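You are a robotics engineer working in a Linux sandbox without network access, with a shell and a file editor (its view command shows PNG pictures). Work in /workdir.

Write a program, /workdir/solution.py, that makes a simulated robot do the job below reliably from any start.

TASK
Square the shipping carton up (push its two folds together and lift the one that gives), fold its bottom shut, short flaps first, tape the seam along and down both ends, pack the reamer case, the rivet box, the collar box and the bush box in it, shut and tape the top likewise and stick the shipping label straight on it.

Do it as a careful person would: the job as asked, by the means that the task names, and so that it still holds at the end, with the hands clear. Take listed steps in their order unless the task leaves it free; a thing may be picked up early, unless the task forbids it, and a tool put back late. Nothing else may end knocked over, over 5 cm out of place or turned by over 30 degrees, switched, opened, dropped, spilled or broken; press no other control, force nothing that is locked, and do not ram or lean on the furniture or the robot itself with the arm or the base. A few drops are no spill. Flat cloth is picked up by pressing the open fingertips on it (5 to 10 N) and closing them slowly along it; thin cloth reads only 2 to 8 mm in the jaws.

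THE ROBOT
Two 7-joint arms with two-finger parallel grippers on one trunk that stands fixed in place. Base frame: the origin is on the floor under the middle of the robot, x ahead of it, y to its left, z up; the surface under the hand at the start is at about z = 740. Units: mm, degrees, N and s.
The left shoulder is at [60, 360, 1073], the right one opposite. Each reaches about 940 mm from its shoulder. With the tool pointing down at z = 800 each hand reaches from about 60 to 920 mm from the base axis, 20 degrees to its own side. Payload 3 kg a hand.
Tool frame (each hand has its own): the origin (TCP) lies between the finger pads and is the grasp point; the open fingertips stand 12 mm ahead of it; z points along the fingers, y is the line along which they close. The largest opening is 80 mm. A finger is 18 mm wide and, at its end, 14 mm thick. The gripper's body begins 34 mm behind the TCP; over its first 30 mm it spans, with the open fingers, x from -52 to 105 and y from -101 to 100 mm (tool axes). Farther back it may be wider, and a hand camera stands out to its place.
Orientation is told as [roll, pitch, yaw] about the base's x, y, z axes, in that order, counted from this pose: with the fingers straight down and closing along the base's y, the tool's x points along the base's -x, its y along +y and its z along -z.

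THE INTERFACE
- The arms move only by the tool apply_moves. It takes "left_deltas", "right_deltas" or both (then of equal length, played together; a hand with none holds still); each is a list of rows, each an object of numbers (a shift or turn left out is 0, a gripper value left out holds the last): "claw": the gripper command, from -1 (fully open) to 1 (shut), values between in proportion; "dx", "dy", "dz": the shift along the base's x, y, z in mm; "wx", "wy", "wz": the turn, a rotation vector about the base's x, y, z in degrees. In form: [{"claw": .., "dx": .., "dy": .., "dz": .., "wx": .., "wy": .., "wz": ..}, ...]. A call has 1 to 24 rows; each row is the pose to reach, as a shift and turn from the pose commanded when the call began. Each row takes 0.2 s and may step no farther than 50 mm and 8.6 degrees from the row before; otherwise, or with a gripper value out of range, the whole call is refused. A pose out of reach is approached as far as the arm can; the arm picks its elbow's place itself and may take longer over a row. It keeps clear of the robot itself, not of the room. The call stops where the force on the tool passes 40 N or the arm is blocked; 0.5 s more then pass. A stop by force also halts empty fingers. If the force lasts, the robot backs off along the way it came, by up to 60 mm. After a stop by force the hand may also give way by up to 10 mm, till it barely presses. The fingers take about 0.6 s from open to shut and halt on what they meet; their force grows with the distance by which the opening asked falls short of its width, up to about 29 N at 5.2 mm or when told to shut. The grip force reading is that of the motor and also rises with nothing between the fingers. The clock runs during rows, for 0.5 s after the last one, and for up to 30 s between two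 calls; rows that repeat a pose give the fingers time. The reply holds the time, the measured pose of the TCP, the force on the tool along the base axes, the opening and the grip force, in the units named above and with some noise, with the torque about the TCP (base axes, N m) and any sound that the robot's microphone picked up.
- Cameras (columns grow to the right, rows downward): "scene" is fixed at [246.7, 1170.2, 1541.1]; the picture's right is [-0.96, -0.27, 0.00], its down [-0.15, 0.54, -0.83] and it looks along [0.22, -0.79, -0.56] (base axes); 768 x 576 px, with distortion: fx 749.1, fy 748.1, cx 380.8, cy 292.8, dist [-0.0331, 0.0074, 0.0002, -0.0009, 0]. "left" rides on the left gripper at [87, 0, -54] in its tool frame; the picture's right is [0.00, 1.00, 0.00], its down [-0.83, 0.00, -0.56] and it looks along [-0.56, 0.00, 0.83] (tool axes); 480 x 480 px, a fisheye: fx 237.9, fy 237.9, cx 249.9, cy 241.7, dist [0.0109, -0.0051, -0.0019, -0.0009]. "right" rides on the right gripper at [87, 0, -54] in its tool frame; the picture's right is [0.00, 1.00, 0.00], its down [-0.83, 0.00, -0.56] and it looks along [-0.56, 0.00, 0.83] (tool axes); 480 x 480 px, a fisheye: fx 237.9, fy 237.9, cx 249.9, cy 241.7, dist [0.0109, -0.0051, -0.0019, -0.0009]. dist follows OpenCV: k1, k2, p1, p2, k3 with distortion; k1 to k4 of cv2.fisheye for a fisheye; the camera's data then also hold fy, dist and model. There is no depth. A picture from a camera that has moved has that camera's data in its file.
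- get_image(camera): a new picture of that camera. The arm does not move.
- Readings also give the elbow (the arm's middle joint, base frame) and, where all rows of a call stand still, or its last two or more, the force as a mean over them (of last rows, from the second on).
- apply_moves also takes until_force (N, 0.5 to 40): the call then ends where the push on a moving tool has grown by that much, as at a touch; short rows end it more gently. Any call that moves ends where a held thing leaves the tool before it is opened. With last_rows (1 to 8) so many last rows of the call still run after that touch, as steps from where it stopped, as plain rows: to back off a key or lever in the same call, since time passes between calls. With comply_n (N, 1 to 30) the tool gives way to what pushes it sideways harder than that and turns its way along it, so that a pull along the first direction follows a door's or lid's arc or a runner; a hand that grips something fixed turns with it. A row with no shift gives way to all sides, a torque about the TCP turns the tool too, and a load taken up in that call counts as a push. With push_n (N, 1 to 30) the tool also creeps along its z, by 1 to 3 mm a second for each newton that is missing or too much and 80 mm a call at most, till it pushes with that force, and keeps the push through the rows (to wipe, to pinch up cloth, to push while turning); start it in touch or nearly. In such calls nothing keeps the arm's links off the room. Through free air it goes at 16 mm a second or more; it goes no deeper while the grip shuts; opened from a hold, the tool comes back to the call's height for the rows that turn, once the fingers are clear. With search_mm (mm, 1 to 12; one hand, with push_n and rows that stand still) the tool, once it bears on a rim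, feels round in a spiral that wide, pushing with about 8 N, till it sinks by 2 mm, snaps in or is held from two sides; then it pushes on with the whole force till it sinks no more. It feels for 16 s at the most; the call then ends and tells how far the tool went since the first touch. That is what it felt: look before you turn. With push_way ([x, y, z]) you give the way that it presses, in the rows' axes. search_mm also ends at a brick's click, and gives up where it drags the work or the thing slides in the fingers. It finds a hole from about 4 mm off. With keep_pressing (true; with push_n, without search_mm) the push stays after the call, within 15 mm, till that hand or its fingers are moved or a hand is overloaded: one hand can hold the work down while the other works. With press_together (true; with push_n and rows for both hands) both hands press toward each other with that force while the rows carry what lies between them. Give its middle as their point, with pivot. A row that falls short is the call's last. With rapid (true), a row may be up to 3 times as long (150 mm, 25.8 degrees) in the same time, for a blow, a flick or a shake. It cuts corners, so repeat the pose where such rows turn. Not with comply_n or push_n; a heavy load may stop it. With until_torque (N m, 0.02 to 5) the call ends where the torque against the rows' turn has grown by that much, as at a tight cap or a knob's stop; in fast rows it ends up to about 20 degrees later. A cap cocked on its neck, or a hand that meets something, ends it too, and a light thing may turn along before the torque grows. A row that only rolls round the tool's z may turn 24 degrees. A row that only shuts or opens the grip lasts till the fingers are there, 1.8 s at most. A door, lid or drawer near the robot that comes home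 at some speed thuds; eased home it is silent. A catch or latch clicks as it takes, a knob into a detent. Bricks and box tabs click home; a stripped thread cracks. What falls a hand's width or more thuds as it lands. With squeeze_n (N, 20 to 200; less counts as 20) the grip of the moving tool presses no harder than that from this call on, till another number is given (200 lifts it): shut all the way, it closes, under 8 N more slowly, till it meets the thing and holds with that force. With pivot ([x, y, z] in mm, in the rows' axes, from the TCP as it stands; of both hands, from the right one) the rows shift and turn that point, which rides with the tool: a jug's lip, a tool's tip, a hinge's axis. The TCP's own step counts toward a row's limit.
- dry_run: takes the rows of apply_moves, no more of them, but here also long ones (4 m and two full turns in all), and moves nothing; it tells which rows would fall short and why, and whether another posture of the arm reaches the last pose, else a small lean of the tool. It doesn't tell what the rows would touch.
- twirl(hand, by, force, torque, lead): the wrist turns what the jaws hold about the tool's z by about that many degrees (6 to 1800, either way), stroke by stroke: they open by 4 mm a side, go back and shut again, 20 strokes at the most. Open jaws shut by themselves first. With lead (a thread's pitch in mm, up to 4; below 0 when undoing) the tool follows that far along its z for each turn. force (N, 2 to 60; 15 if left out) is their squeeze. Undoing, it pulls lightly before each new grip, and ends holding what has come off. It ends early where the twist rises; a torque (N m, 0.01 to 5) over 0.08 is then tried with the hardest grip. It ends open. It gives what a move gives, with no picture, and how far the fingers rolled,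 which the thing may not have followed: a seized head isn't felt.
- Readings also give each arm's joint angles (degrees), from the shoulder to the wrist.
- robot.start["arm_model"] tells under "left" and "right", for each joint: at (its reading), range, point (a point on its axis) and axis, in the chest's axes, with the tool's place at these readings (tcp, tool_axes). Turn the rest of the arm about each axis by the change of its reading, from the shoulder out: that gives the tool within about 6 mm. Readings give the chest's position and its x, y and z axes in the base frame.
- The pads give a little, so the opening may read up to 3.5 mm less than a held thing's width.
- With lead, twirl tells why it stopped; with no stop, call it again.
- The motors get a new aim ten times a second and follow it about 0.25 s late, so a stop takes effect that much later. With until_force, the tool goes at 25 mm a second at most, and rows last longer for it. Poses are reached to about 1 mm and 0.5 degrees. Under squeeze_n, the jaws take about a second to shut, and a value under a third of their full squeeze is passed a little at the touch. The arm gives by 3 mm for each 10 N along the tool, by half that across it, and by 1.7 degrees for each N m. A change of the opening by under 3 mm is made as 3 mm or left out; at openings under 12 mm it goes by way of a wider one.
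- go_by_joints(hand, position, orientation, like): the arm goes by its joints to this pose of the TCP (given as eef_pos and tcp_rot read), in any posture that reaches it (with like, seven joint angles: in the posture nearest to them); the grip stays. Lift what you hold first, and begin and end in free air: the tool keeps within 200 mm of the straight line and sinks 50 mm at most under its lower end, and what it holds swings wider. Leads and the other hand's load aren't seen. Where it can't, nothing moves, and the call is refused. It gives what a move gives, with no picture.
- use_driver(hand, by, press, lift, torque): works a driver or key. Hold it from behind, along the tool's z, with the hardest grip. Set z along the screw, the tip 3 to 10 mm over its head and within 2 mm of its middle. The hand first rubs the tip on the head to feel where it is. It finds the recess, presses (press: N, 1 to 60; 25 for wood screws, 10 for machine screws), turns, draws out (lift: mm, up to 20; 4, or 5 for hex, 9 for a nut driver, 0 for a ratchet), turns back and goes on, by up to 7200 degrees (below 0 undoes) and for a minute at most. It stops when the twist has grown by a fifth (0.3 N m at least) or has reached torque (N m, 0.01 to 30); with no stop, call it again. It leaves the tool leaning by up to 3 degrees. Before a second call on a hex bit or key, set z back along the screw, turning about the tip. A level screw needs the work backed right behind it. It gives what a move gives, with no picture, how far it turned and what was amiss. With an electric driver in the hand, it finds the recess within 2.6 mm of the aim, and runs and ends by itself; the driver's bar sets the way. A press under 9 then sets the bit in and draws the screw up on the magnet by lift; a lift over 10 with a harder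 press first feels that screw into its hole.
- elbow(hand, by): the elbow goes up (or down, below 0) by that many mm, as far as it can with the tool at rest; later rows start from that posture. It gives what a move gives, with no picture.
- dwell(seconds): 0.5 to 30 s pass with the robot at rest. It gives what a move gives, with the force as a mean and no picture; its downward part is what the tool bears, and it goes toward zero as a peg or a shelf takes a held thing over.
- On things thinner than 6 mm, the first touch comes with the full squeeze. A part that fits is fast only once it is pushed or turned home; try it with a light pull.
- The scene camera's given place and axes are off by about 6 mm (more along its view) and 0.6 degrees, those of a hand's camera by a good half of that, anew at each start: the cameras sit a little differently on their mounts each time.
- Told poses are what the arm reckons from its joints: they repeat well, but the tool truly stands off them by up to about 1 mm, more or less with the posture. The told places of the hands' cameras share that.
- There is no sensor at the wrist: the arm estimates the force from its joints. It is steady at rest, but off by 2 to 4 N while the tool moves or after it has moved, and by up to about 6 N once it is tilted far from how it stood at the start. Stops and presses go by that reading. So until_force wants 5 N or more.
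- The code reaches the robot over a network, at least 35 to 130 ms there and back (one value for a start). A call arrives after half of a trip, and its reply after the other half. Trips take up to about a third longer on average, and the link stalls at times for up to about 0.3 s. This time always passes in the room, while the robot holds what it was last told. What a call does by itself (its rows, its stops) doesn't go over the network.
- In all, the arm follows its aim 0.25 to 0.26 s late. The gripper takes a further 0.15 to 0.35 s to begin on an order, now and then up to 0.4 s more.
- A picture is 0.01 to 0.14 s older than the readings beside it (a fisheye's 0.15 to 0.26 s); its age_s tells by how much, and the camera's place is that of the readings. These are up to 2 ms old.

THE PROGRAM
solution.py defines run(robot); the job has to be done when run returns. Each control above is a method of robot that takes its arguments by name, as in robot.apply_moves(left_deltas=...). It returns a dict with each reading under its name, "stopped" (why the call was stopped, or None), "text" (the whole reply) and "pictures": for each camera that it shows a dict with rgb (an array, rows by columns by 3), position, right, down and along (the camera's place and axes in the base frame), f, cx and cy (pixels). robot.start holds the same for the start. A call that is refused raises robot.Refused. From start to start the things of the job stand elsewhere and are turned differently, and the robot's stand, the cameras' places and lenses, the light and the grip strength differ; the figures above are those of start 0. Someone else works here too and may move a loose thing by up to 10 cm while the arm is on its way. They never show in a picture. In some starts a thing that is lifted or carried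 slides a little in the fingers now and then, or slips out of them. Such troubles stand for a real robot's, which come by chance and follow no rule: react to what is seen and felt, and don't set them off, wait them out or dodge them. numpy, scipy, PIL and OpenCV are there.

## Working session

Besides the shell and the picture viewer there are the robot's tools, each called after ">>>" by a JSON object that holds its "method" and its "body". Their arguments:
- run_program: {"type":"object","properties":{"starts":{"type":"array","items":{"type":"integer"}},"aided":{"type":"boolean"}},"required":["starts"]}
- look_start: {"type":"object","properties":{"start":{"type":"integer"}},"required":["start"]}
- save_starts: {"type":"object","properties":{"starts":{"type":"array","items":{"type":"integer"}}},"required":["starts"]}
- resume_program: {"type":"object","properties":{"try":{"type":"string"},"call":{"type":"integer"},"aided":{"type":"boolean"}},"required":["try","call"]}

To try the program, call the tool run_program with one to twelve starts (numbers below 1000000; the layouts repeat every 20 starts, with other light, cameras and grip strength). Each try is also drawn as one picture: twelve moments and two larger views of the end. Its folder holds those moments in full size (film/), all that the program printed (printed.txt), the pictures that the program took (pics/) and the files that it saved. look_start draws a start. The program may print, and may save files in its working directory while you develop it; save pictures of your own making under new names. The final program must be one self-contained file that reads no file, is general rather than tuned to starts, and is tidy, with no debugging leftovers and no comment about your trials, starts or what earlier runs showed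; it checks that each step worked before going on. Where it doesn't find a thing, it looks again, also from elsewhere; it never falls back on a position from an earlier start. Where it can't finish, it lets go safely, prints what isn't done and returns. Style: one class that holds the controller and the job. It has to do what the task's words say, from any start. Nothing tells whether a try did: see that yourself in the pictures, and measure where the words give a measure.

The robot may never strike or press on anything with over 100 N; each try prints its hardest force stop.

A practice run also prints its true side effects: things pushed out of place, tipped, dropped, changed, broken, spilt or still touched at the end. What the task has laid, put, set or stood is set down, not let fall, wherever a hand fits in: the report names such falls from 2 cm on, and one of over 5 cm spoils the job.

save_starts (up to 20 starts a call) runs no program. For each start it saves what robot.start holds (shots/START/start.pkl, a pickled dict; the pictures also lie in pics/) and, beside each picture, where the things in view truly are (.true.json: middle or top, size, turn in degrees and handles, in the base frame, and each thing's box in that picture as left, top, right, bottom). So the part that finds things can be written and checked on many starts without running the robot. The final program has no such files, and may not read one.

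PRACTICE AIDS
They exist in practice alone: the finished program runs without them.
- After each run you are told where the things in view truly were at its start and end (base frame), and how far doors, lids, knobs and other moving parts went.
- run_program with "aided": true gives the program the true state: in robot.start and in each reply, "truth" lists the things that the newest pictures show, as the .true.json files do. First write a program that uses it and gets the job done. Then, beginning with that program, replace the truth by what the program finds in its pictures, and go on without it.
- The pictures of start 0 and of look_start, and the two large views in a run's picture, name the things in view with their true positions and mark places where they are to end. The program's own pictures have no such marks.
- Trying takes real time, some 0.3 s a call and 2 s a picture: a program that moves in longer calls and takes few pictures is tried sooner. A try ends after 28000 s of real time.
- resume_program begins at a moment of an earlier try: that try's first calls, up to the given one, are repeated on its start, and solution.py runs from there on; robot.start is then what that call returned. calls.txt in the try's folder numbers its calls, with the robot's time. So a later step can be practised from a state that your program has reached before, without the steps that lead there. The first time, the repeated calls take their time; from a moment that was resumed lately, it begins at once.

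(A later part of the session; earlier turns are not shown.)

>>> {"method": "run_program", "body": {"starts": [100,101,105,106,108,109,112,113,114,117,119,121], "aided": true}}

```text
start 100: the program ran to its end; ended at 803 s after 363 calls; force stops 0; side effects: none; picture: runs/086_start100/film.png
truly, at the start (base frame, mm): shipping carton middle [502.0, 198.0, 742.0], turned -80.0 degrees; reamer case middle [762.0, 32.0, 752.0], turned -178.0 degrees; shipping carton inside top [459.0, 190.0, 818.0], turned -80.0 degrees; rivet box middle [483.0, 490.0, 758.0], turned 35.0 degrees; collar box middle [728.0, 250.0, 758.0], turned 88.0 degrees; bush box middle [656.0, 422.0, 757.0], turned 131.0 degrees; shipping label middle [786.0, -208.0, 815.0], turned -75.0 degrees; shipping carton back wall middle [529.0, 50.0, 751.0], turned to 178.0 degrees (shut 90.0, open 0.0); shipping carton right wall middle [535.0, 20.0, 744.0], turned to 2.0 degrees (shut 90.0, open 0.0); shipping carton back top flap middle [617.0, 66.0, 751.0], turned to 0.0 degrees (shut 90.0, open 0.0); shipping carton right top flap middle [618.0, 36.0, 744.0], turned to -0.0 degrees (shut 90.0, open 0.0); shipping carton back bottom flap middle [442.0, 34.0, 751.0], turned to 0.0 degrees (shut 90.0, open 0.0); shipping carton right bottom flap middle [451.0, 5.0, 744.0], turned to -0.0 degrees (shut 90.0, open 0.0); shipping carton left wall middle [497.0, 227.0, 748.0], turned to 2.0 degrees (shut 90.0, open 0.0); shipping carton left bottom flap middle [413.0, 212.0, 748.0], turned to 0.0 degrees (shut 90.0, open 0.0); shipping carton left top flap middle [581.0, 242.0, 748.0], turned to 0.0 degrees (shut 90.0, open 0.0)
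truly, at the end (base frame, mm): shipping carton middle [560.0, 226.0, 792.0], turned -1.0 degrees; shipping label middle [559.0, 185.0, 845.0], turned -90.0 degrees; red tape gun middle [549.0, -260.0, 769.0], turned 19.0 degrees; shipping carton front top flap middle [559.0, 188.0, 843.0], turned to 90.0 degrees (shut 90.0, open 0.0); shipping carton back top flap middle [561.0, 111.0, 843.0], turned to 89.7 degrees (shut 90.0, open 0.0); shipping carton back wall middle [560.0, 72.0, 792.0], turned to 90.9 degrees (shut 90.0, open 0.0); shipping carton left top flap middle [491.0, 151.0, 839.0], turned to 89.7 degrees (shut 90.0, open 0.0); green tray middle [492.0, 753.0, 757.0], turned -90.0 degrees; shipping carton left wall middle [453.0, 150.0, 792.0], turned to 89.1 degrees (shut 90.0, open 0.0); shipping carton right top flap middle [629.0, 148.0, 839.0], turned to 89.7 degrees (shut 90.0, open 0.0); label feeder middle [811.0, -201.0, 777.0], turned -75.0 degrees
truly, parts that move: shipping carton back wall turns from 90 (shut) to 0 (open) degrees: 178 at the start, 45 to 178 on the way, 90.9 at the end; shipping carton right wall turns from 90 (shut) to 0 (open) degrees: 2 at the start, 2 to 135 on the way, 89.1 at the end; shipping carton back top flap turns from 90 (shut) to 0 (open) degrees: 0 at the start, -89.1 to 90.1 on the way, 89.7 at the end; shipping carton right top flap turns from 90 (shut) to 0 (open) degrees: -0 at the start, -0 to 95.2 on the way, 89.7 at the end; shipping carton back bottom flap turns from 90 (shut) to 0 (open) degrees: 0 at the start, -89.6 to 90.3 on the way, 90 at the end; shipping carton right bottom flap turns from 90 (shut) to 0 (open) degrees: -0 at the start, -0 to 102.5 on the way, 89.7 at the end; shipping carton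 left wall turns from 90 (shut) to 0 (open) degrees: 2 at the start, 2 to 135 on the way, 89.1 at the end; shipping carton left bottom flap turns from 90 (shut) to 0 (open) degrees: 0 at the start, 0 to 99.1 on the way, 89.7 at the end
The carton is packed, taped and labelled.

start 101: the program ran to its end; ended at 835 s after 389 calls; force stops 0; side effects: none; picture: runs/086_start101/film.png
truly, at the start (base frame, mm): shipping carton middle [405.0, 57.0, 742.0], turned -107.0 degrees; reamer case middle [430.0, 303.0, 752.0], turned 146.0 degrees; shipping carton inside top [362.0, 70.0, 818.0], turned -107.0 degrees; rivet box middle [280.0, 281.0, 758.0], turned -52.0 degrees; collar box middle [592.0, 346.0, 758.0], turned 5.0 degrees; bush box middle [379.0, 450.0, 757.0], turned -23.0 degrees; shipping label middle [756.0, -206.0, 815.0], turned -83.0 degrees; red tape gun middle [515.0, -232.0, 769.0], turned 7.0 degrees; label feeder middle [781.0, -202.0, 777.0], turned -83.0 degrees; leaflet middle [771.0, 102.0, 873.0], turned -97.0 degrees; shipping carton back top flap middle [446.0, -113.0, 751.0], turned to 0.0 degrees (shut 90.0, open 0.0); shipping carton front top flap middle [490.0, 31.0, 742.0], turned to 0.0 degrees (shut 90.0, open 0.0); shipping carton left top flap middle [495.0, 61.0, 748.0], turned to 0.0 degrees (shut 90.0, open 0.0); shipping carton back wall middle [361.0, -87.0, 751.0], turned to 178.0 degrees (shut 90.0, open 0.0); shipping carton left wall middle [413.0, 85.0, 748.0], turned to 2.0 degrees (shut 90.0, open 0.0); shipping carton left bottom flap middle [332.0, 110.0, 748.0], turned to 0.0 degrees (shut 90.0, open 0.0)
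truly, at the end (base frame, mm): shipping carton middle [477.0, 240.0, 792.0], turned 7.0 degrees; shipping label middle [488.0, 203.0, 845.0], turned -81.0 degrees; red tape gun middle [515.0, -230.0, 769.0], turned 8.0 degrees; shipping carton front top flap middle [482.0, 202.0, 843.0], turned to 90.1 degrees (shut 90.0, open 0.0); shipping carton back top flap middle [498.0, 126.0, 843.0], turned to 89.9 degrees (shut 90.0, open 0.0); shipping carton back wall middle [503.0, 88.0, 792.0], turned to 92.4 degrees (shut 90.0, open 0.0); shipping carton right top flap middle [558.0, 172.0, 839.0], turned to 89.8 degrees (shut 90.0, open 0.0); red tray middle [547.0, 750.0, 757.0], turned -90.0 degrees; shipping carton left top flap middle [422.0, 157.0, 839.0], turned to 89.8 degrees (shut 90.0, open 0.0); label feeder middle [781.0, -202.0, 777.0], turned -83.0 degrees; green tray middle [342.0, 753.0, 757.0], turned -90.0 degrees; shipping carton left wall middle [384.0, 150.0, 792.0], turned to 87.6 degrees (shut 90.0, open 0.0); shipping carton right wall middle [596.0, 178.0, 792.0], turned to 87.6 degrees (shut 90.0, open 0.0); leaflet middle [748.0, 225.0, 873.0], turned -107.0 degrees
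truly, parts that move: shipping carton back top flap turns from 90 (shut) to 0 (open) degrees: 0 at the start, -87.9 to 90.3 on the way, 89.9 at the end; shipping carton front top flap turns from 90 (shut) to 0 (open) degrees: 0 at the start, -89.4 to 90.3 on the way, 90.1 at the end; shipping carton left top flap turns from 90 (shut) to 0 (open) degrees: 0 at the start, 0 to 101.3 on the way, 89.8 at the end; shipping carton back wall turns from 90 (shut) to 0 (open) degrees: 178 at the start, 45 to 178 on the way, 92.4 at the end; shipping carton left wall turns from 90 (shut) to 0 (open) degrees: 2 at the start, 2 to 135 on the way, 87.6 at the end; shipping carton left bottom flap turns from 90 (shut) to 0 (open) degrees: 0 at the start, 0 to 99.9 on the way, 89.8 at the end; shipping carton front bottom flap turns from 90 (shut) to 0 (open) degrees: 0 at the start, -89.7 to 90.3 on the way, 90 at the end; shipping carton right top flap turns from 90 (shut) to 0 (open) degrees: -0 at the start, -1.5 to 96.9 on the way, 89.8 at the end
The carton is packed, taped and labelled.

start 105: the program ran to its end; ended at 794 s after 373 calls; force stops 0; side effects: none; picture: runs/086_start105/film.png
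truly, at the start (base frame, mm): shipping carton middle [549.0, -183.0, 742.0], turned -81.0 degrees; reamer case middle [434.0, 62.0, 752.0], turned 56.0 degrees; shipping carton inside top [505.0, -189.0, 818.0], turned -81.0 degrees; rivet box middle [572.0, -14.0, 758.0], turned 167.0 degrees; collar box middle [620.0, 143.0, 758.0], turned 136.0 degrees; bush box middle [455.0, 328.0, 757.0], turned 78.0 degrees; shipping label middle [818.0, -415.0, 815.0], turned -89.0 degrees; shipping carton back wall middle [572.0, -331.0, 751.0], turned to 178.0 degrees (shut 90.0, open 0.0); shipping carton back bottom flap middle [484.0, -344.0, 751.0], turned to 0.0 degrees (shut 90.0, open 0.0); shipping carton left wall middle [545.0, -153.0, 748.0], turned to 2.0 degrees (shut 90.0, open 0.0); shipping carton back top flap middle [660.0, -317.0, 751.0], turned to 0.0 degrees (shut 90.0, open 0.0); shipping carton front bottom flap middle [462.0, -196.0, 742.0], turned to 0.0 degrees (shut 90.0, open 0.0); shipping carton right bottom flap middle [493.0, -373.0, 744.0], turned to -0.0 degrees (shut 90.0, open 0.0); shipping carton left bottom flap middle [461.0, -166.0, 748.0], turned to 0.0 degrees (shut 90.0, open 0.0); shipping carton front top flap middle [637.0, -169.0, 742.0], turned to 0.0 degrees (shut 90.0, open 0.0); shipping carton right top flap middle [661.0, -348.0, 744.0], turned to -0.0 degrees (shut 90.0, open 0.0)
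truly, at the end (base frame, mm): shipping carton middle [559.0, 77.0, 792.0], turned -1.0 degrees; shipping label middle [560.0, 36.0, 845.0], turned -91.0 degrees; red tape gun middle [573.0, -499.0, 769.0], turned -14.0 degrees; green tray middle [492.0, 553.0, 757.0], turned -90.0 degrees; shipping carton front top flap middle [559.0, 39.0, 843.0], turned to 90.0 degrees (shut 90.0, open 0.0); shipping carton back top flap middle [561.0, -39.0, 843.0], turned to 89.7 degrees (shut 90.0, open 0.0); shipping carton back wall middle [560.0, -77.0, 792.0], turned to 91.2 degrees (shut 90.0, open 0.0); shipping carton left top flap middle [491.0, 1.0, 839.0], turned to 89.7 degrees (shut 90.0, open 0.0); shipping carton right top flap middle [628.0, -2.0, 839.0], turned to 89.7 degrees (shut 90.0, open 0.0); shipping carton left wall middle [453.0, 1.0, 792.0], turned to 88.8 degrees (shut 90.0, open 0.0); red tray middle [697.0, 550.0, 757.0], turned -90.0 degrees
truly, parts that move: shipping carton back wall turns from 90 (shut) to 0 (open) degrees: 178 at the start, 45.2 to 178 on the way, 91.2 at the end; shipping carton back bottom flap turns from 90 (shut) to 0 (open) degrees: 0 at the start, -89.8 to 90.1 on the way, 90 at the end; shipping carton left wall turns from 90 (shut) to 0 (open) degrees: 2 at the start, 2 to 134.8 on the way, 88.8 at the end; shipping carton back top flap turns from 90 (shut) to 0 (open) degrees: 0 at the start, -88.9 to 90.1 on the way, 89.7 at the end; shipping carton front bottom flap turns from 90 (shut) to 0 (open) degrees: 0 at the start, -90.6 to 90.1 on the way, 90 at the end; shipping carton right bottom flap turns from 90 (shut) to 0 (open) degrees: -0 at the start, -0 to 103.7 on the way, 89.7 at the end; shipping carton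 left bottom flap turns from 90 (shut) to 0 (open) degrees: 0 at the start, 0 to 102.6 on the way, 89.7 at the end; shipping carton front top flap turns from 90 (shut) to 0 (open) degrees: 0 at the start, -90 to 90.1 on the way, 90 at the end
The carton is packed, taped and labelled.

start 106: the program ran to its end; ended at 928 s after 448 calls; force stops 0; side effects: none; picture: runs/086_start106/film.png
truly, at the start (base frame, mm): shipping carton middle [427.0, -86.0, 742.0], turned -88.0 degrees; reamer case middle [657.0, 74.0, 752.0], turned 139.0 degrees; shipping carton inside top [382.0, -88.0, 818.0], turned -88.0 degrees; rivet box middle [408.0, 181.0, 758.0], turned 128.0 degrees; collar box middle [636.0, 186.0, 758.0], turned 132.0 degrees; bush box middle [507.0, 168.0, 757.0], turned -17.0 degrees; shipping label middle [677.0, -385.0, 815.0], turned -90.0 degrees; label feeder middle [703.0, -385.0, 777.0], turned -90.0 degrees; shipping carton back top flap middle [521.0, -233.0, 751.0], turned to 0.0 degrees (shut 90.0, open 0.0); red tape gun middle [461.0, -475.0, 769.0], turned 0.0 degrees; shipping carton back wall middle [432.0, -236.0, 751.0], turned to 178.0 degrees (shut 90.0, open 0.0); shipping carton front top flap middle [516.0, -83.0, 742.0], turned to 0.0 degrees (shut 90.0, open 0.0); shipping carton back bottom flap middle [344.0, -239.0, 751.0], turned to 0.0 degrees (shut 90.0, open 0.0); shipping carton left top flap middle [511.0, -53.0, 748.0], turned to 0.0 degrees (shut 90.0, open 0.0); leaflet middle [831.0, -35.0, 873.0], turned -90.0 degrees; shipping carton left wall middle [426.0, -56.0, 748.0], turned to 2.0 degrees (shut 90.0, open 0.0)
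truly, at the end (base frame, mm): shipping carton middle [564.0, 78.0, 792.0], turned 0.0 degrees; shipping label middle [568.0, 40.0, 845.0], turned -90.0 degrees; red tape gun middle [458.0, -476.0, 769.0], turned 1.0 degrees; label feeder middle [703.0, -385.0, 777.0], turned -90.0 degrees; shipping carton front top flap middle [564.0, 40.0, 843.0], turned to 90.0 degrees (shut 90.0, open 0.0); shipping carton back top flap middle [570.0, -37.0, 843.0], turned to 89.7 degrees (shut 90.0, open 0.0); shipping carton back wall middle [570.0, -75.0, 792.0], turned to 92.3 degrees (shut 90.0, open 0.0); shipping carton left top flap middle [499.0, 3.0, 839.0], turned to 89.7 degrees (shut 90.0, open 0.0); red tray middle [597.0, 600.0, 757.0], turned -90.0 degrees; shipping carton left wall middle [460.0, 1.0, 792.0], turned to 87.7 degrees (shut 90.0, open 0.0); shipping carton right top flap middle [636.0, 0.0, 839.0], turned to 89.7 degrees (shut 90.0, open 0.0); shipping carton front bottom flap middle [564.0, 40.0, 742.0], turned to 90.0 degrees (shut 90.0, open 0.0)
truly, parts that move: shipping carton back top flap turns from 90 (shut) to 0 (open) degrees: 0 at the start, -88.6 to 90.1 on the way, 89.7 at the end; shipping carton back wall turns from 90 (shut) to 0 (open) degrees: 178 at the start, 45.1 to 178 on the way, 92.3 at the end; shipping carton front top flap turns from 90 (shut) to 0 (open) degrees: 0 at the start, -89.3 to 90.1 on the way, 90 at the end; shipping carton back bottom flap turns from 90 (shut) to 0 (open) degrees: 0 at the start, -89.8 to 90.3 on the way, 90 at the end; shipping carton left top flap turns from 90 (shut) to 0 (open) degrees: 0 at the start, -0.7 to 100.6 on the way, 89.7 at the end; shipping carton left wall turns from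 90 (shut) to 0 (open) degrees: 2 at the start, 2 to 134.9 on the way, 87.7 at the end; shipping carton front bottom flap turns from 90 (shut) to 0 (open) degrees: 0 at the start, -90.4 to 90.3 on the way, 90 at the end; shipping carton left bottom flap turns from 90 (shut) to 0 (open) degrees: 0 at the start, 0 to 100.7 on the way, 89.7 at the end
Trouble: stopped in row 3 (left hand): the held thing left the tool
Trouble: stopped in row 5 (left hand): the held thing left the tool
The carton is packed, taped and labelled.

start 108: the program ran to its end; ended at 929 s after 419 calls; force stops 0; side effects: none; picture: runs/086_start108/film.png
truly, at the start (base frame, mm): shipping carton middle [409.0, -21.0, 742.0], turned -1.0 degrees; reamer case middle [549.0, 213.0, 752.0], turned 46.0 degrees; shipping carton inside top [408.0, -66.0, 818.0], turned -1.0 degrees; rivet box middle [367.0, 171.0, 758.0], turned 75.0 degrees; collar box middle [485.0, 438.0, 758.0], turned -164.0 degrees; bush box middle [439.0, 277.0, 757.0], turned -52.0 degrees; shipping label middle [677.0, -275.0, 815.0], turned -101.0 degrees; shipping carton back bottom flap middle [556.0, -113.0, 751.0], turned to 0.0 degrees (shut 90.0, open 0.0); shipping carton right bottom flap middle [587.0, -110.0, 744.0], turned to -0.0 degrees (shut 90.0, open 0.0); shipping carton front top flap middle [411.0, 68.0, 742.0], turned to 0.0 degrees (shut 90.0, open 0.0); shipping carton left top flap middle [380.0, 64.0, 748.0], turned to 0.0 degrees (shut 90.0, open 0.0); shipping carton back top flap middle [561.0, 64.0, 751.0], turned to 0.0 degrees (shut 90.0, open 0.0); shipping carton back wall middle [558.0, -25.0, 751.0], turned to 178.0 degrees (shut 90.0, open 0.0);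 label feeder middle [702.0, -280.0, 777.0], turned -101.0 degrees; shipping carton front bottom flap middle [407.0, -110.0, 742.0], turned to 0.0 degrees (shut 90.0, open 0.0); shipping carton left bottom flap middle [377.0, -105.0, 748.0], turned to 0.0 degrees (shut 90.0, open 0.0)
truly, at the end (base frame, mm): shipping carton middle [504.0, 189.0, 792.0], turned 5.0 degrees; shipping label middle [517.0, 149.0, 845.0], turned -83.0 degrees; red tape gun middle [438.0, -386.0, 769.0], turned 13.0 degrees; label feeder middle [702.0, -280.0, 777.0], turned -101.0 degrees; shipping carton front top flap middle [507.0, 151.0, 843.0], turned to 90.1 degrees (shut 90.0, open 0.0); shipping carton back top flap middle [520.0, 74.0, 843.0], turned to 89.9 degrees (shut 90.0, open 0.0); shipping carton back wall middle [524.0, 36.0, 792.0], turned to 92.3 degrees (shut 90.0, open 0.0); shipping carton left top flap middle [445.0, 108.0, 839.0], turned to 89.8 degrees (shut 90.0, open 0.0); red tray middle [547.0, 700.0, 757.0], turned -90.0 degrees; shipping carton right top flap middle [582.0, 118.0, 839.0], turned to 89.8 degrees (shut 90.0, open 0.0); green tray middle [342.0, 703.0, 757.0], turned -90.0 degrees; shipping carton left wall middle [407.0, 103.0, 792.0], turned to 87.7 degrees (shut 90.0, open 0.0); shipping carton right wall middle [620.0, 122.0, 792.0], turned to 87.7 degrees (shut 90.0, open 0.0)
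truly, parts that move: shipping carton back bottom flap turns from 90 (shut) to 0 (open) degrees: 0 at the start, -90.4 to 90.3 on the way, 90 at the end; shipping carton right bottom flap turns from 90 (shut) to 0 (open) degrees: -0 at the start, -0.1 to 103.7 on the way, 89.7 at the end; shipping carton front top flap turns from 90 (shut) to 0 (open) degrees: 0 at the start, -89.2 to 90.3 on the way, 90.1 at the end; shipping carton left top flap turns from 90 (shut) to 0 (open) degrees: 0 at the start, -0.1 to 100.9 on the way, 89.8 at the end; shipping carton back top flap turns from 90 (shut) to 0 (open) degrees: 0 at the start, -88.8 to 90.3 on the way, 89.9 at the end; shipping carton back wall turns from 90 (shut) to 0 (open) degrees: 178 at the start, 45.1 to 178 on the way, 92.3 at the end; shipping carton front bottom flap turns from 90 (shut) to 0 (open) degrees: 0 at the start, -90.6 to 90.3 on the way, 90 at the end; shipping carton left bottom flap turns from 90 (shut) to 0 (open) degrees: 0 at the start, 0 to 101.7 on the way, 89.7 at the end
Trouble: stopped in row 3 (left hand): the held thing left the tool
The carton is packed, taped and labelled.

start 109: the program ran to its end; ended at 804 s after 375 calls; force stops 0; side effects: none; picture: runs/086_start109/film.png
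truly, at the start (base frame, mm): shipping carton middle [475.0, -37.0, 742.0], turned -83.0 degrees; reamer case middle [626.0, 129.0, 752.0], turned -179.0 degrees; shipping carton inside top [431.0, -42.0, 818.0], turned -83.0 degrees; rivet box middle [529.0, 349.0, 758.0], turned 178.0 degrees; collar box middle [534.0, 244.0, 758.0], turned -62.0 degrees; bush box middle [415.0, 234.0, 757.0], turned 104.0 degrees; shipping label middle [795.0, -364.0, 815.0], turned -70.0 degrees; shipping carton back top flap middle [581.0, -175.0, 751.0], turned to 0.0 degrees (shut 90.0, open 0.0); shipping carton right top flap middle [581.0, -205.0, 744.0], turned to -0.0 degrees (shut 90.0, open 0.0); shipping carton back wall middle [493.0, -186.0, 751.0], turned to 178.0 degrees (shut 90.0, open 0.0); shipping carton right wall middle [497.0, -216.0, 744.0], turned to 2.0 degrees (shut 90.0, open 0.0); label feeder middle [819.0, -355.0, 777.0], turned -70.0 degrees; red tray middle [647.0, 600.0, 757.0], turned -90.0 degrees; red tape gun middle [502.0, -456.0, 769.0], turned -20.0 degrees; shipping carton front top flap middle [563.0, -26.0, 742.0], turned to 0.0 degrees (shut 90.0, open 0.0); shipping carton right bottom flap middle [412.0, -226.0, 744.0], turned to -0.0 degrees (shut 90.0, open 0.0)
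truly, at the end (base frame, mm): shipping carton middle [554.0, 78.0, 792.0], turned 0.0 degrees; shipping label middle [560.0, 40.0, 845.0], turned -88.0 degrees; red tape gun middle [502.0, -455.0, 769.0], turned -19.0 degrees; shipping carton front top flap middle [555.0, 40.0, 843.0], turned to 90.0 degrees (shut 90.0, open 0.0); shipping carton back top flap middle [561.0, -37.0, 843.0], turned to 89.8 degrees (shut 90.0, open 0.0); shipping carton back wall middle [561.0, -75.0, 792.0], turned to 92.5 degrees (shut 90.0, open 0.0); shipping carton left top flap middle [489.0, 3.0, 839.0], turned to 89.7 degrees (shut 90.0, open 0.0); green tray middle [442.0, 603.0, 757.0], turned -90.0 degrees; shipping carton right top flap middle [626.0, 0.0, 839.0], turned to 89.7 degrees (shut 90.0, open 0.0); shipping carton left wall middle [451.0, 1.0, 792.0], turned to 87.5 degrees (shut 90.0, open 0.0); red tray middle [647.0, 600.0, 757.0], turned -90.0 degrees; label feeder middle [819.0, -355.0, 777.0], turned -70.0 degrees
truly, parts that move: shipping carton back top flap turns from 90 (shut) to 0 (open) degrees: 0 at the start, -88.5 to 90.2 on the way, 89.8 at the end; shipping carton right top flap turns from 90 (shut) to 0 (open) degrees: -0 at the start, -1.3 to 98.2 on the way, 89.7 at the end; shipping carton back wall turns from 90 (shut) to 0 (open) degrees: 178 at the start, 45 to 178 on the way, 92.5 at the end; shipping carton right wall turns from 90 (shut) to 0 (open) degrees: 2 at the start, 2 to 135 on the way, 87.5 at the end; shipping carton front top flap turns from 90 (shut) to 0 (open) degrees: 0 at the start, -89.4 to 90.2 on the way, 90 at the end; shipping carton right bottom flap turns from 90 (shut) to 0 (open) degrees: -0 at the start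, -0 to 102.5 on the way, 89.7 at the end; shipping carton back bottom flap turns from 90 (shut) to 0 (open) degrees: 0 at the start, -90 to 90.1 on the way, 90 at the end; shipping carton left top flap turns from 90 (shut) to 0 (open) degrees: 0 at the start, 0 to 99.8 on the way, 89.7 at the end
The carton is packed, taped and labelled.

start 112: the program ran to its end; ended at 843 s after 406 calls; force stops 0; side effects: none; picture: runs/086_start112/film.png
truly, at the start (base frame, mm): shipping carton middle [587.0, -151.0, 742.0], turned -110.0 degrees; reamer case middle [460.0, 307.0, 752.0], turned 17.0 degrees; shipping carton inside top [545.0, -136.0, 818.0], turned -110.0 degrees; rivet box middle [497.0, 197.0, 758.0], turned -6.0 degrees; collar box middle [673.0, 75.0, 758.0], turned 141.0 degrees; bush box middle [352.0, -13.0, 757.0], turned 5.0 degrees; shipping label middle [737.0, -414.0, 815.0], turned -69.0 degrees; shipping carton back top flap middle [620.0, -322.0, 751.0], turned to 0.0 degrees (shut 90.0, open 0.0); shipping carton right top flap middle [606.0, -349.0, 744.0], turned to -0.0 degrees (shut 90.0, open 0.0); shipping carton back wall middle [536.0, -292.0, 751.0], turned to 178.0 degrees (shut 90.0, open 0.0); shipping carton right wall middle [526.0, -321.0, 744.0], turned to 2.0 degrees (shut 90.0, open 0.0); label feeder middle [761.0, -404.0, 777.0], turned -69.0 degrees; shipping carton front top flap middle [670.0, -180.0, 742.0], turned to 0.0 degrees (shut 90.0, open 0.0); shipping carton back bottom flap middle [453.0, -262.0, 751.0], turned to 0.0 degrees (shut 90.0, open 0.0); shipping carton left top flap middle [677.0, -151.0, 748.0], turned to 0.0 degrees (shut 90.0, open 0.0); shipping carton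 right bottom flap middle [446.0, -292.0, 744.0], turned to -0.0 degrees (shut 90.0, open 0.0)
truly, at the end (base frame, mm): shipping carton middle [562.0, 77.0, 792.0], turned -2.0 degrees; shipping label middle [564.0, 38.0, 845.0], turned -92.0 degrees; red tape gun middle [504.0, -504.0, 769.0], turned -1.0 degrees; shipping carton front top flap middle [561.0, 39.0, 843.0], turned to 90.0 degrees (shut 90.0, open 0.0); green tray middle [442.0, 553.0, 757.0], turned -90.0 degrees; shipping carton back top flap middle [561.0, -38.0, 843.0], turned to 89.8 degrees (shut 90.0, open 0.0); shipping carton back wall middle [560.0, -76.0, 792.0], turned to 91.4 degrees (shut 90.0, open 0.0); shipping carton left top flap middle [492.0, 4.0, 839.0], turned to 89.7 degrees (shut 90.0, open 0.0); label feeder middle [761.0, -404.0, 777.0], turned -69.0 degrees; red tray middle [647.0, 550.0, 757.0], turned -90.0 degrees; shipping carton right top flap middle [630.0, -3.0, 839.0], turned to 89.7 degrees (shut 90.0, open 0.0); shipping carton left wall middle [454.0, 4.0, 792.0], turned to 88.6 degrees (shut 90.0, open 0.0)
truly, parts that move: shipping carton back top flap turns from 90 (shut) to 0 (open) degrees: 0 at the start, -89 to 90.2 on the way, 89.8 at the end; shipping carton right top flap turns from 90 (shut) to 0 (open) degrees: -0 at the start, -0.8 to 99.7 on the way, 89.7 at the end; shipping carton back wall turns from 90 (shut) to 0 (open) degrees: 178 at the start, 45 to 178 on the way, 91.4 at the end; shipping carton right wall turns from 90 (shut) to 0 (open) degrees: 2 at the start, 2 to 135 on the way, 88.6 at the end; shipping carton front top flap turns from 90 (shut) to 0 (open) degrees: 0 at the start, -89.1 to 90.2 on the way, 90 at the end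; shipping carton back bottom flap turns from 90 (shut) to 0 (open) degrees: 0 at the start, -89.9 to 90.1 on the way, 90 at the end; shipping carton left top flap turns from 90 (shut) to 0 (open) degrees: 0 at the start, 0 to 99 on the way, 89.7 at the end; shipping carton right bottom flap turns from 90 (shut) to 0 (open) degrees: -0 at the start, -0 to 102.9 on the way, 89.7 at the end
Trouble: the fingers did not close on the bush box
The carton is packed, taped and labelled.

start 113: the program ran to its end; ended at 850 s after 391 calls; force stops 0; side effects: none; picture: runs/086_start113/film.png
truly, at the start (base frame, mm): shipping carton middle [522.0, 33.0, 742.0], turned -101.0 degrees; reamer case middle [537.0, 205.0, 752.0], turned 18.0 degrees; shipping carton inside top [478.0, 41.0, 818.0], turned -101.0 degrees; rivet box middle [309.0, 338.0, 758.0], turned -95.0 degrees; collar box middle [494.0, 333.0, 758.0], turned 39.0 degrees; bush box middle [392.0, 192.0, 757.0], turned 166.0 degrees; shipping label middle [685.0, -335.0, 815.0], turned -115.0 degrees; shipping carton back wall middle [494.0, -115.0, 751.0], turned to 178.0 degrees (shut 90.0, open 0.0); shipping carton right wall middle [488.0, -144.0, 744.0], turned to 2.0 degrees (shut 90.0, open 0.0); shipping carton back top flap middle [581.0, -131.0, 751.0], turned to 0.0 degrees (shut 90.0, open 0.0); shipping carton right top flap middle [571.0, -160.0, 744.0], turned to -0.0 degrees (shut 90.0, open 0.0); shipping carton back bottom flap middle [406.0, -98.0, 751.0], turned to 0.0 degrees (shut 90.0, open 0.0); shipping carton right bottom flap middle [405.0, -128.0, 744.0], turned to -0.0 degrees (shut 90.0, open 0.0); red tray middle [547.0, 650.0, 757.0],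 turned -90.0 degrees; red tape gun middle [412.0, -359.0, 769.0], turned 7.0 degrees; shipping carton front top flap middle [609.0, 16.0, 742.0], turned to 0.0 degrees (shut 90.0, open 0.0)
truly, at the end (base frame, mm): shipping carton middle [505.0, 132.0, 792.0], turned -1.0 degrees; shipping label middle [506.0, 93.0, 845.0], turned -90.0 degrees; red tape gun middle [408.0, -358.0, 769.0], turned 8.0 degrees; shipping carton front top flap middle [504.0, 94.0, 843.0], turned to 90.0 degrees (shut 90.0, open 0.0); label feeder middle [709.0, -346.0, 777.0], turned -115.0 degrees; shipping carton back top flap middle [508.0, 17.0, 843.0], turned to 89.7 degrees (shut 90.0, open 0.0); shipping carton back wall middle [507.0, -21.0, 792.0], turned to 92.4 degrees (shut 90.0, open 0.0); shipping carton left top flap middle [437.0, 59.0, 839.0], turned to 89.7 degrees (shut 90.0, open 0.0); red tray middle [547.0, 650.0, 757.0], turned -90.0 degrees; shipping carton right top flap middle [574.0, 52.0, 839.0], turned to 89.7 degrees (shut 90.0, open 0.0); green tray middle [342.0, 653.0, 757.0], turned -90.0 degrees; shipping carton left wall middle [399.0, 58.0, 792.0], turned to 87.6 degrees (shut 90.0, open 0.0)
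truly, parts that move: shipping carton back wall turns from 90 (shut) to 0 (open) degrees: 178 at the start, 45.3 to 178 on the way, 92.4 at the end; shipping carton right wall turns from 90 (shut) to 0 (open) degrees: 2 at the start, 2 to 134.7 on the way, 87.6 at the end; shipping carton back top flap turns from 90 (shut) to 0 (open) degrees: 0 at the start, -88.6 to 90.1 on the way, 89.7 at the end; shipping carton right top flap turns from 90 (shut) to 0 (open) degrees: -0 at the start, -0 to 96.1 on the way, 89.7 at the end; shipping carton back bottom flap turns from 90 (shut) to 0 (open) degrees: 0 at the start, -90.2 to 90.3 on the way, 90 at the end; shipping carton right bottom flap turns from 90 (shut) to 0 (open) degrees: -0 at the start, -0 to 103.2 on the way, 89.7 at the end; shipping carton front top flap turns from 90 (shut) to 0 (open) degrees: 0 at the start, -88.7 to 90.1 on the way, 90 at the end; shipping carton left wall turns from 90 (shut) to 0 (open) degrees: 2 at the start, 2 to 134.7 on the way, 87.6 at the end
The carton is packed, taped and labelled.

start 114: the program ran to its end; ended at 890 s after 417 calls; force stops 0; side effects: none; picture: runs/086_start114/film.png
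truly, at the start (base frame, mm): shipping carton middle [377.0, -59.0, 742.0], turned -89.0 degrees; reamer case middle [457.0, 288.0, 752.0], turned -137.0 degrees; shipping carton inside top [333.0, -60.0, 818.0], turned -89.0 degrees; rivet box middle [578.0, 226.0, 758.0], turned -101.0 degrees; collar box middle [308.0, 158.0, 758.0], turned -179.0 degrees; bush box middle [329.0, 259.0, 757.0], turned 126.0 degrees; shipping label middle [651.0, -352.0, 815.0], turned -121.0 degrees; shipping carton back top flap middle [469.0, -207.0, 751.0], turned to 0.0 degrees (shut 90.0, open 0.0); shipping carton right top flap middle [465.0, -238.0, 744.0], turned to -0.0 degrees (shut 90.0, open 0.0); shipping carton front top flap middle [466.0, -58.0, 742.0], turned to 0.0 degrees (shut 90.0, open 0.0); shipping carton left top flap middle [462.0, -28.0, 748.0], turned to 0.0 degrees (shut 90.0, open 0.0); leaflet middle [734.0, 62.0, 873.0], turned -91.0 degrees; shipping carton back wall middle [380.0, -209.0, 751.0], turned to 178.0 degrees (shut 90.0, open 0.0); label feeder middle [674.0, -366.0, 777.0], turned -121.0 degrees; shipping carton right wall middle [380.0, -239.0, 744.0], turned to 2.0 degrees (shut 90.0, open 0.0); shipping carton left wall middle [377.0, -29.0, 748.0], turned to 2.0 degrees (shut 90.0, open 0.0)
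truly, at the end (base frame, mm): shipping carton middle [479.0, 148.0, 792.0], turned 0.0 degrees; shipping label middle [479.0, 109.0, 845.0], turned -90.0 degrees; red tape gun middle [408.0, -433.0, 769.0], turned 14.0 degrees; label feeder middle [674.0, -366.0, 777.0], turned -121.0 degrees; shipping carton front top flap middle [478.0, 110.0, 843.0], turned to 90.2 degrees (shut 90.0, open 0.0); red tray middle [547.0, 600.0, 757.0], turned -90.0 degrees; shipping carton back top flap middle [484.0, 32.0, 843.0], turned to 89.9 degrees (shut 90.0, open 0.0); shipping carton back wall middle [484.0, -6.0, 792.0], turned to 92.2 degrees (shut 90.0, open 0.0); green tray middle [342.0, 603.0, 757.0], turned -90.0 degrees; shipping carton left top flap middle [412.0, 73.0, 839.0], turned to 89.9 degrees (shut 90.0, open 0.0); shipping carton right top flap middle [550.0, 69.0, 839.0], turned to 89.9 degrees (shut 90.0, open 0.0); shipping carton back bottom flap middle [484.0, 32.0, 742.0], turned to 90.0 degrees (shut 90.0, open 0.0); shipping carton left wall middle [374.0, 71.0, 792.0], turned to 87.8 degrees (shut 90.0, open 0.0); shipping carton right wall middle [588.0, 71.0, 792.0], turned to 87.8 degrees (shut 90.0, open 0.0)
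truly, parts that move: shipping carton back top flap turns from 90 (shut) to 0 (open) degrees: 0 at the start, -88.8 to 90.3 on the way, 89.9 at the end; shipping carton right top flap turns from 90 (shut) to 0 (open) degrees: -0 at the start, -0 to 97.3 on the way, 89.9 at the end; shipping carton front top flap turns from 90 (shut) to 0 (open) degrees: 0 at the start, -89.4 to 90.3 on the way, 90.2 at the end; shipping carton left top flap turns from 90 (shut) to 0 (open) degrees: 0 at the start, -1.5 to 102.6 on the way, 89.9 at the end; shipping carton back wall turns from 90 (shut) to 0 (open) degrees: 178 at the start, 45 to 178 on the way, 92.2 at the end; shipping carton right wall turns from 90 (shut) to 0 (open) degrees: 2 at the start, 2 to 135 on the way, 87.8 at the end; shipping carton left wall turns from 90 (shut) to 0 (open) degrees: 2 at the start, 2 to 135 on the way, 87.8 at the end; shipping carton back bottom flap turns from 90 (shut) to 0 (open) degrees: 0 at the start, -89.8 to 90.3 on the way, 90 at the end
Trouble: a pose is out of reach
The carton is packed, taped and labelled.

start 117: the program ran to its end; ended at 820 s after 387 calls; force stops 0; side effects: none; picture: runs/086_start117/film.png
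truly, at the start (base frame, mm): shipping carton middle [488.0, -132.0, 742.0], turned -110.0 degrees; reamer case middle [564.0, 84.0, 752.0], turned -72.0 degrees; shipping carton inside top [446.0, -117.0, 818.0], turned -110.0 degrees; rivet box middle [341.0, 49.0, 758.0], turned 167.0 degrees; collar box middle [389.0, 264.0, 758.0], turned -48.0 degrees; bush box middle [541.0, 223.0, 757.0], turned 17.0 degrees; shipping label middle [672.0, -452.0, 815.0], turned -80.0 degrees; shipping carton back top flap middle [522.0, -303.0, 751.0], turned to 0.0 degrees (shut 90.0, open 0.0); shipping carton back wall middle [438.0, -273.0, 751.0], turned to 178.0 degrees (shut 90.0, open 0.0); red tape gun middle [392.0, -500.0, 769.0], turned 7.0 degrees; shipping carton back bottom flap middle [355.0, -243.0, 751.0], turned to 0.0 degrees (shut 90.0, open 0.0); shipping carton front top flap middle [572.0, -162.0, 742.0], turned to 0.0 degrees (shut 90.0, open 0.0); label feeder middle [698.0, -448.0, 777.0], turned -80.0 degrees; shipping carton left top flap middle [579.0, -132.0, 748.0], turned to 0.0 degrees (shut 90.0, open 0.0); shipping carton left wall middle [499.0, -103.0, 748.0], turned to 2.0 degrees (shut 90.0, open 0.0); leaflet middle [739.0, -42.0, 873.0], turned -92.0 degrees
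truly, at the end (base frame, mm): shipping carton middle [475.0, 148.0, 792.0], turned 0.0 degrees; shipping label middle [476.0, 111.0, 845.0], turned -91.0 degrees; red tray middle [547.0, 550.0, 757.0], turned -90.0 degrees; shipping carton front top flap middle [475.0, 110.0, 843.0], turned to 90.2 degrees (shut 90.0, open 0.0); green tray middle [342.0, 553.0, 757.0], turned -90.0 degrees; shipping carton back top flap middle [478.0, 32.0, 843.0], turned to 89.9 degrees (shut 90.0, open 0.0); red tape gun middle [390.0, -500.0, 769.0], turned 8.0 degrees; shipping carton back wall middle [478.0, -6.0, 792.0], turned to 91.8 degrees (shut 90.0, open 0.0); label feeder middle [697.0, -448.0, 777.0], turned -80.0 degrees; shipping carton left top flap middle [408.0, 73.0, 839.0], turned to 89.9 degrees (shut 90.0, open 0.0); shipping carton right top flap middle [545.0, 70.0, 839.0], turned to 89.9 degrees (shut 90.0, open 0.0); leaflet middle [741.0, -42.0, 873.0], turned -93.0 degrees; shipping carton right wall middle [583.0, 70.0, 792.0], turned to 88.2 degrees (shut 90.0, open 0.0); shipping carton left wall middle [370.0, 72.0, 792.0], turned to 88.2 degrees (shut 90.0, open 0.0)
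truly, parts that move: shipping carton back top flap turns from 90 (shut) to 0 (open) degrees: 0 at the start, -88.4 to 90.3 on the way, 89.9 at the end; shipping carton back wall turns from 90 (shut) to 0 (open) degrees: 178 at the start, 45 to 178 on the way, 91.8 at the end; shipping carton back bottom flap turns from 90 (shut) to 0 (open) degrees: 0 at the start, -89.5 to 90.1 on the way, 90 at the end; shipping carton front top flap turns from 90 (shut) to 0 (open) degrees: 0 at the start, -89.4 to 90.3 on the way, 90.2 at the end; shipping carton left top flap turns from 90 (shut) to 0 (open) degrees: 0 at the start, -0.3 to 100.9 on the way, 89.9 at the end; shipping carton left wall turns from 90 (shut) to 0 (open) degrees: 2 at the start, 2 to 135 on the way, 88.2 at the end; shipping carton left bottom flap turns from 90 (shut) to 0 (open) degrees: 0 at the start, 0 to 100.9 on the way, 89.7 at the end; shipping carton front bottom flap turns from 90 (shut) to 0 (open) degrees: 0 at the start, -89.7 to 90.1 on the way, 90 at the end
The carton is packed, taped and labelled.

start 119: the program ran to its end; ended at 814 s after 383 calls; force stops 0; side effects: bush box was dropped, not set down; rivet box was let fall 4 cm into its place; bush box was let fall 19 cm into its place; picture: runs/086_start119/film.png
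truly, at the start (base frame, mm): shipping carton middle [424.0, 18.0, 742.0], turned -74.0 degrees; reamer case middle [582.0, 239.0, 752.0], turned -124.0 degrees; shipping carton inside top [381.0, 6.0, 818.0], turned -74.0 degrees; rivet box middle [332.0, 197.0, 758.0], turned -38.0 degrees; collar box middle [526.0, 371.0, 758.0], turned -50.0 degrees; bush box middle [339.0, 395.0, 757.0], turned 139.0 degrees; shipping label middle [698.0, -368.0, 815.0], turned -98.0 degrees; shipping carton back top flap middle [550.0, -102.0, 751.0], turned to 0.0 degrees (shut 90.0, open 0.0); leaflet middle [800.0, 27.0, 873.0], turned -98.0 degrees; shipping carton back wall middle [464.0, -126.0, 751.0], turned to 178.0 degrees (shut 90.0, open 0.0); shipping carton front top flap middle [509.0, 42.0, 742.0], turned to 0.0 degrees (shut 90.0, open 0.0); shipping carton left top flap middle [498.0, 70.0, 748.0], turned to 0.0 degrees (shut 90.0, open 0.0); label feeder middle [724.0, -372.0, 777.0], turned -98.0 degrees; shipping carton back bottom flap middle [379.0, -150.0, 751.0], turned to 0.0 degrees (shut 90.0, open 0.0); shipping carton left wall middle [416.0, 47.0, 748.0], turned to 2.0 degrees (shut 90.0, open 0.0); green tray middle [392.0, 653.0, 757.0], turned -90.0 degrees
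truly, at the end (base frame, mm): shipping carton middle [527.0, 121.0, 792.0], turned -2.0 degrees; shipping label middle [529.0, 80.0, 845.0], turned -92.0 degrees; red tape gun middle [441.0, -397.0, 769.0], turned -4.0 degrees; shipping carton front top flap middle [525.0, 83.0, 843.0], turned to 90.0 degrees (shut 90.0, open 0.0); shipping carton back top flap middle [527.0, 6.0, 843.0], turned to 89.7 degrees (shut 90.0, open 0.0); shipping carton back wall middle [526.0, -33.0, 792.0], turned to 91.5 degrees (shut 90.0, open 0.0); label feeder middle [723.0, -372.0, 777.0], turned -98.0 degrees; shipping carton left top flap middle [457.0, 47.0, 839.0], turned to 89.7 degrees (shut 90.0, open 0.0); shipping carton right top flap middle [595.0, 41.0, 839.0], turned to 89.7 degrees (shut 90.0, open 0.0); green tray middle [392.0, 653.0, 757.0], turned -90.0 degrees; red tray middle [597.0, 650.0, 757.0], turned -90.0 degrees; shipping carton left wall middle [419.0, 47.0, 792.0], turned to 88.5 degrees (shut 90.0, open 0.0)
truly, parts that move: shipping carton back top flap turns from 90 (shut) to 0 (open) degrees: 0 at the start, -88.2 to 90.1 on the way, 89.7 at the end; shipping carton back wall turns from 90 (shut) to 0 (open) degrees: 178 at the start, 45 to 178 on the way, 91.5 at the end; shipping carton front top flap turns from 90 (shut) to 0 (open) degrees: 0 at the start, -89.3 to 90.1 on the way, 90 at the end; shipping carton left top flap turns from 90 (shut) to 0 (open) degrees: 0 at the start, 0 to 103.1 on the way, 89.7 at the end; shipping carton back bottom flap turns from 90 (shut) to 0 (open) degrees: 0 at the start, -90.1 to 90.3 on the way, 90 at the end; shipping carton left wall turns from 90 (shut) to 0 (open) degrees: 2 at the start,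 2 to 135 on the way, 88.5 at the end; shipping carton left bottom flap turns from 90 (shut) to 0 (open) degrees: 0 at the start, 0 to 101.9 on the way, 89.7 at the end; shipping carton right wall turns from 90 (shut) to 0 (open) degrees: 2 at the start, 2 to 135 on the way, 88.5 at the end
Trouble: a pose is out of reach
Trouble: stopped in row 9 (left hand): the held thing left the tool
The carton is packed, taped and labelled.

start 121: the program ran to its end; ended at 821 s after 378 calls; force stops 0; side effects: none; picture: runs/086_start121/film.png
truly, at the start (base frame, mm): shipping carton middle [405.0, 57.0, 742.0], turned -107.0 degrees; reamer case middle [430.0, 303.0, 752.0], turned 146.0 degrees; shipping carton inside top [362.0, 70.0, 818.0], turned -107.0 degrees; rivet box middle [280.0, 281.0, 758.0], turned -52.0 degrees; collar box middle [592.0, 346.0, 758.0], turned 5.0 degrees; bush box middle [379.0, 450.0, 757.0], turned -23.0 degrees; shipping label middle [756.0, -206.0, 815.0], turned -83.0 degrees; shipping carton back top flap middle [446.0, -113.0, 751.0], turned to 0.0 degrees (shut 90.0, open 0.0); shipping carton back wall middle [361.0, -87.0, 751.0], turned to 178.0 degrees (shut 90.0, open 0.0); shipping carton front top flap middle [490.0, 31.0, 742.0], turned to 0.0 degrees (shut 90.0, open 0.0); shipping carton left top flap middle [495.0, 61.0, 748.0], turned to 0.0 degrees (shut 90.0, open 0.0); red tape gun middle [515.0, -232.0, 769.0], turned 7.0 degrees; shipping carton left wall middle [413.0, 85.0, 748.0], turned to 2.0 degrees (shut 90.0, open 0.0); shipping carton back bottom flap middle [276.0, -61.0, 751.0], turned to 0.0 degrees (shut 90.0, open 0.0); shipping carton front bottom flap middle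 [320.0, 82.0, 742.0], turned to 0.0 degrees (shut 90.0, open 0.0); shipping carton left bottom flap middle [332.0, 110.0, 748.0], turned to 0.0 degrees (shut 90.0, open 0.0)
truly, at the end (base frame, mm): shipping carton middle [472.0, 235.0, 792.0], turned 8.0 degrees; shipping label middle [481.0, 192.0, 845.0], turned -80.0 degrees; red tape gun middle [512.0, -234.0, 769.0], turned 8.0 degrees; shipping carton front top flap middle [477.0, 198.0, 843.0], turned to 90.1 degrees (shut 90.0, open 0.0); shipping carton back top flap middle [492.0, 122.0, 843.0], turned to 89.9 degrees (shut 90.0, open 0.0); shipping carton back wall middle [498.0, 84.0, 792.0], turned to 91.6 degrees (shut 90.0, open 0.0); shipping carton left top flap middle [417.0, 151.0, 839.0], turned to 89.8 degrees (shut 90.0, open 0.0); shipping carton right top flap middle [553.0, 169.0, 839.0], turned to 89.8 degrees (shut 90.0, open 0.0); red tray middle [547.0, 750.0, 757.0], turned -90.0 degrees; label feeder middle [781.0, -203.0, 777.0], turned -83.0 degrees; green tray middle [342.0, 753.0, 757.0], turned -90.0 degrees; shipping carton left wall middle [379.0, 144.0, 792.0], turned to 88.4 degrees (shut 90.0, open 0.0); shipping carton right wall middle [591.0, 175.0, 792.0], turned to 88.4 degrees (shut 90.0, open 0.0)
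truly, parts that move: shipping carton back top flap turns from 90 (shut) to 0 (open) degrees: 0 at the start, -88.9 to 90.3 on the way, 89.9 at the end; shipping carton back wall turns from 90 (shut) to 0 (open) degrees: 178 at the start, 45.2 to 178 on the way, 91.6 at the end; shipping carton front top flap turns from 90 (shut) to 0 (open) degrees: 0 at the start, -89.3 to 90.3 on the way, 90.1 at the end; shipping carton left top flap turns from 90 (shut) to 0 (open) degrees: 0 at the start, -1.7 to 101.5 on the way, 89.8 at the end; shipping carton left wall turns from 90 (shut) to 0 (open) degrees: 2 at the start, 2 to 134.8 on the way, 88.4 at the end; shipping carton back bottom flap turns from 90 (shut) to 0 (open) degrees: 0 at the start, -89.4 to 90.3 on the way, 90 at the end; shipping carton front bottom flap turns from 90 (shut) to 0 (open) degrees: 0 at the start, -90 to 90.3 on the way, 90 at the end; shipping carton left bottom flap turns from 90 (shut) to 0 (open) degrees: 0 at the start, 0 to 101.3 on the way, 89.7 at the end
The carton is packed, taped and labelled.
```

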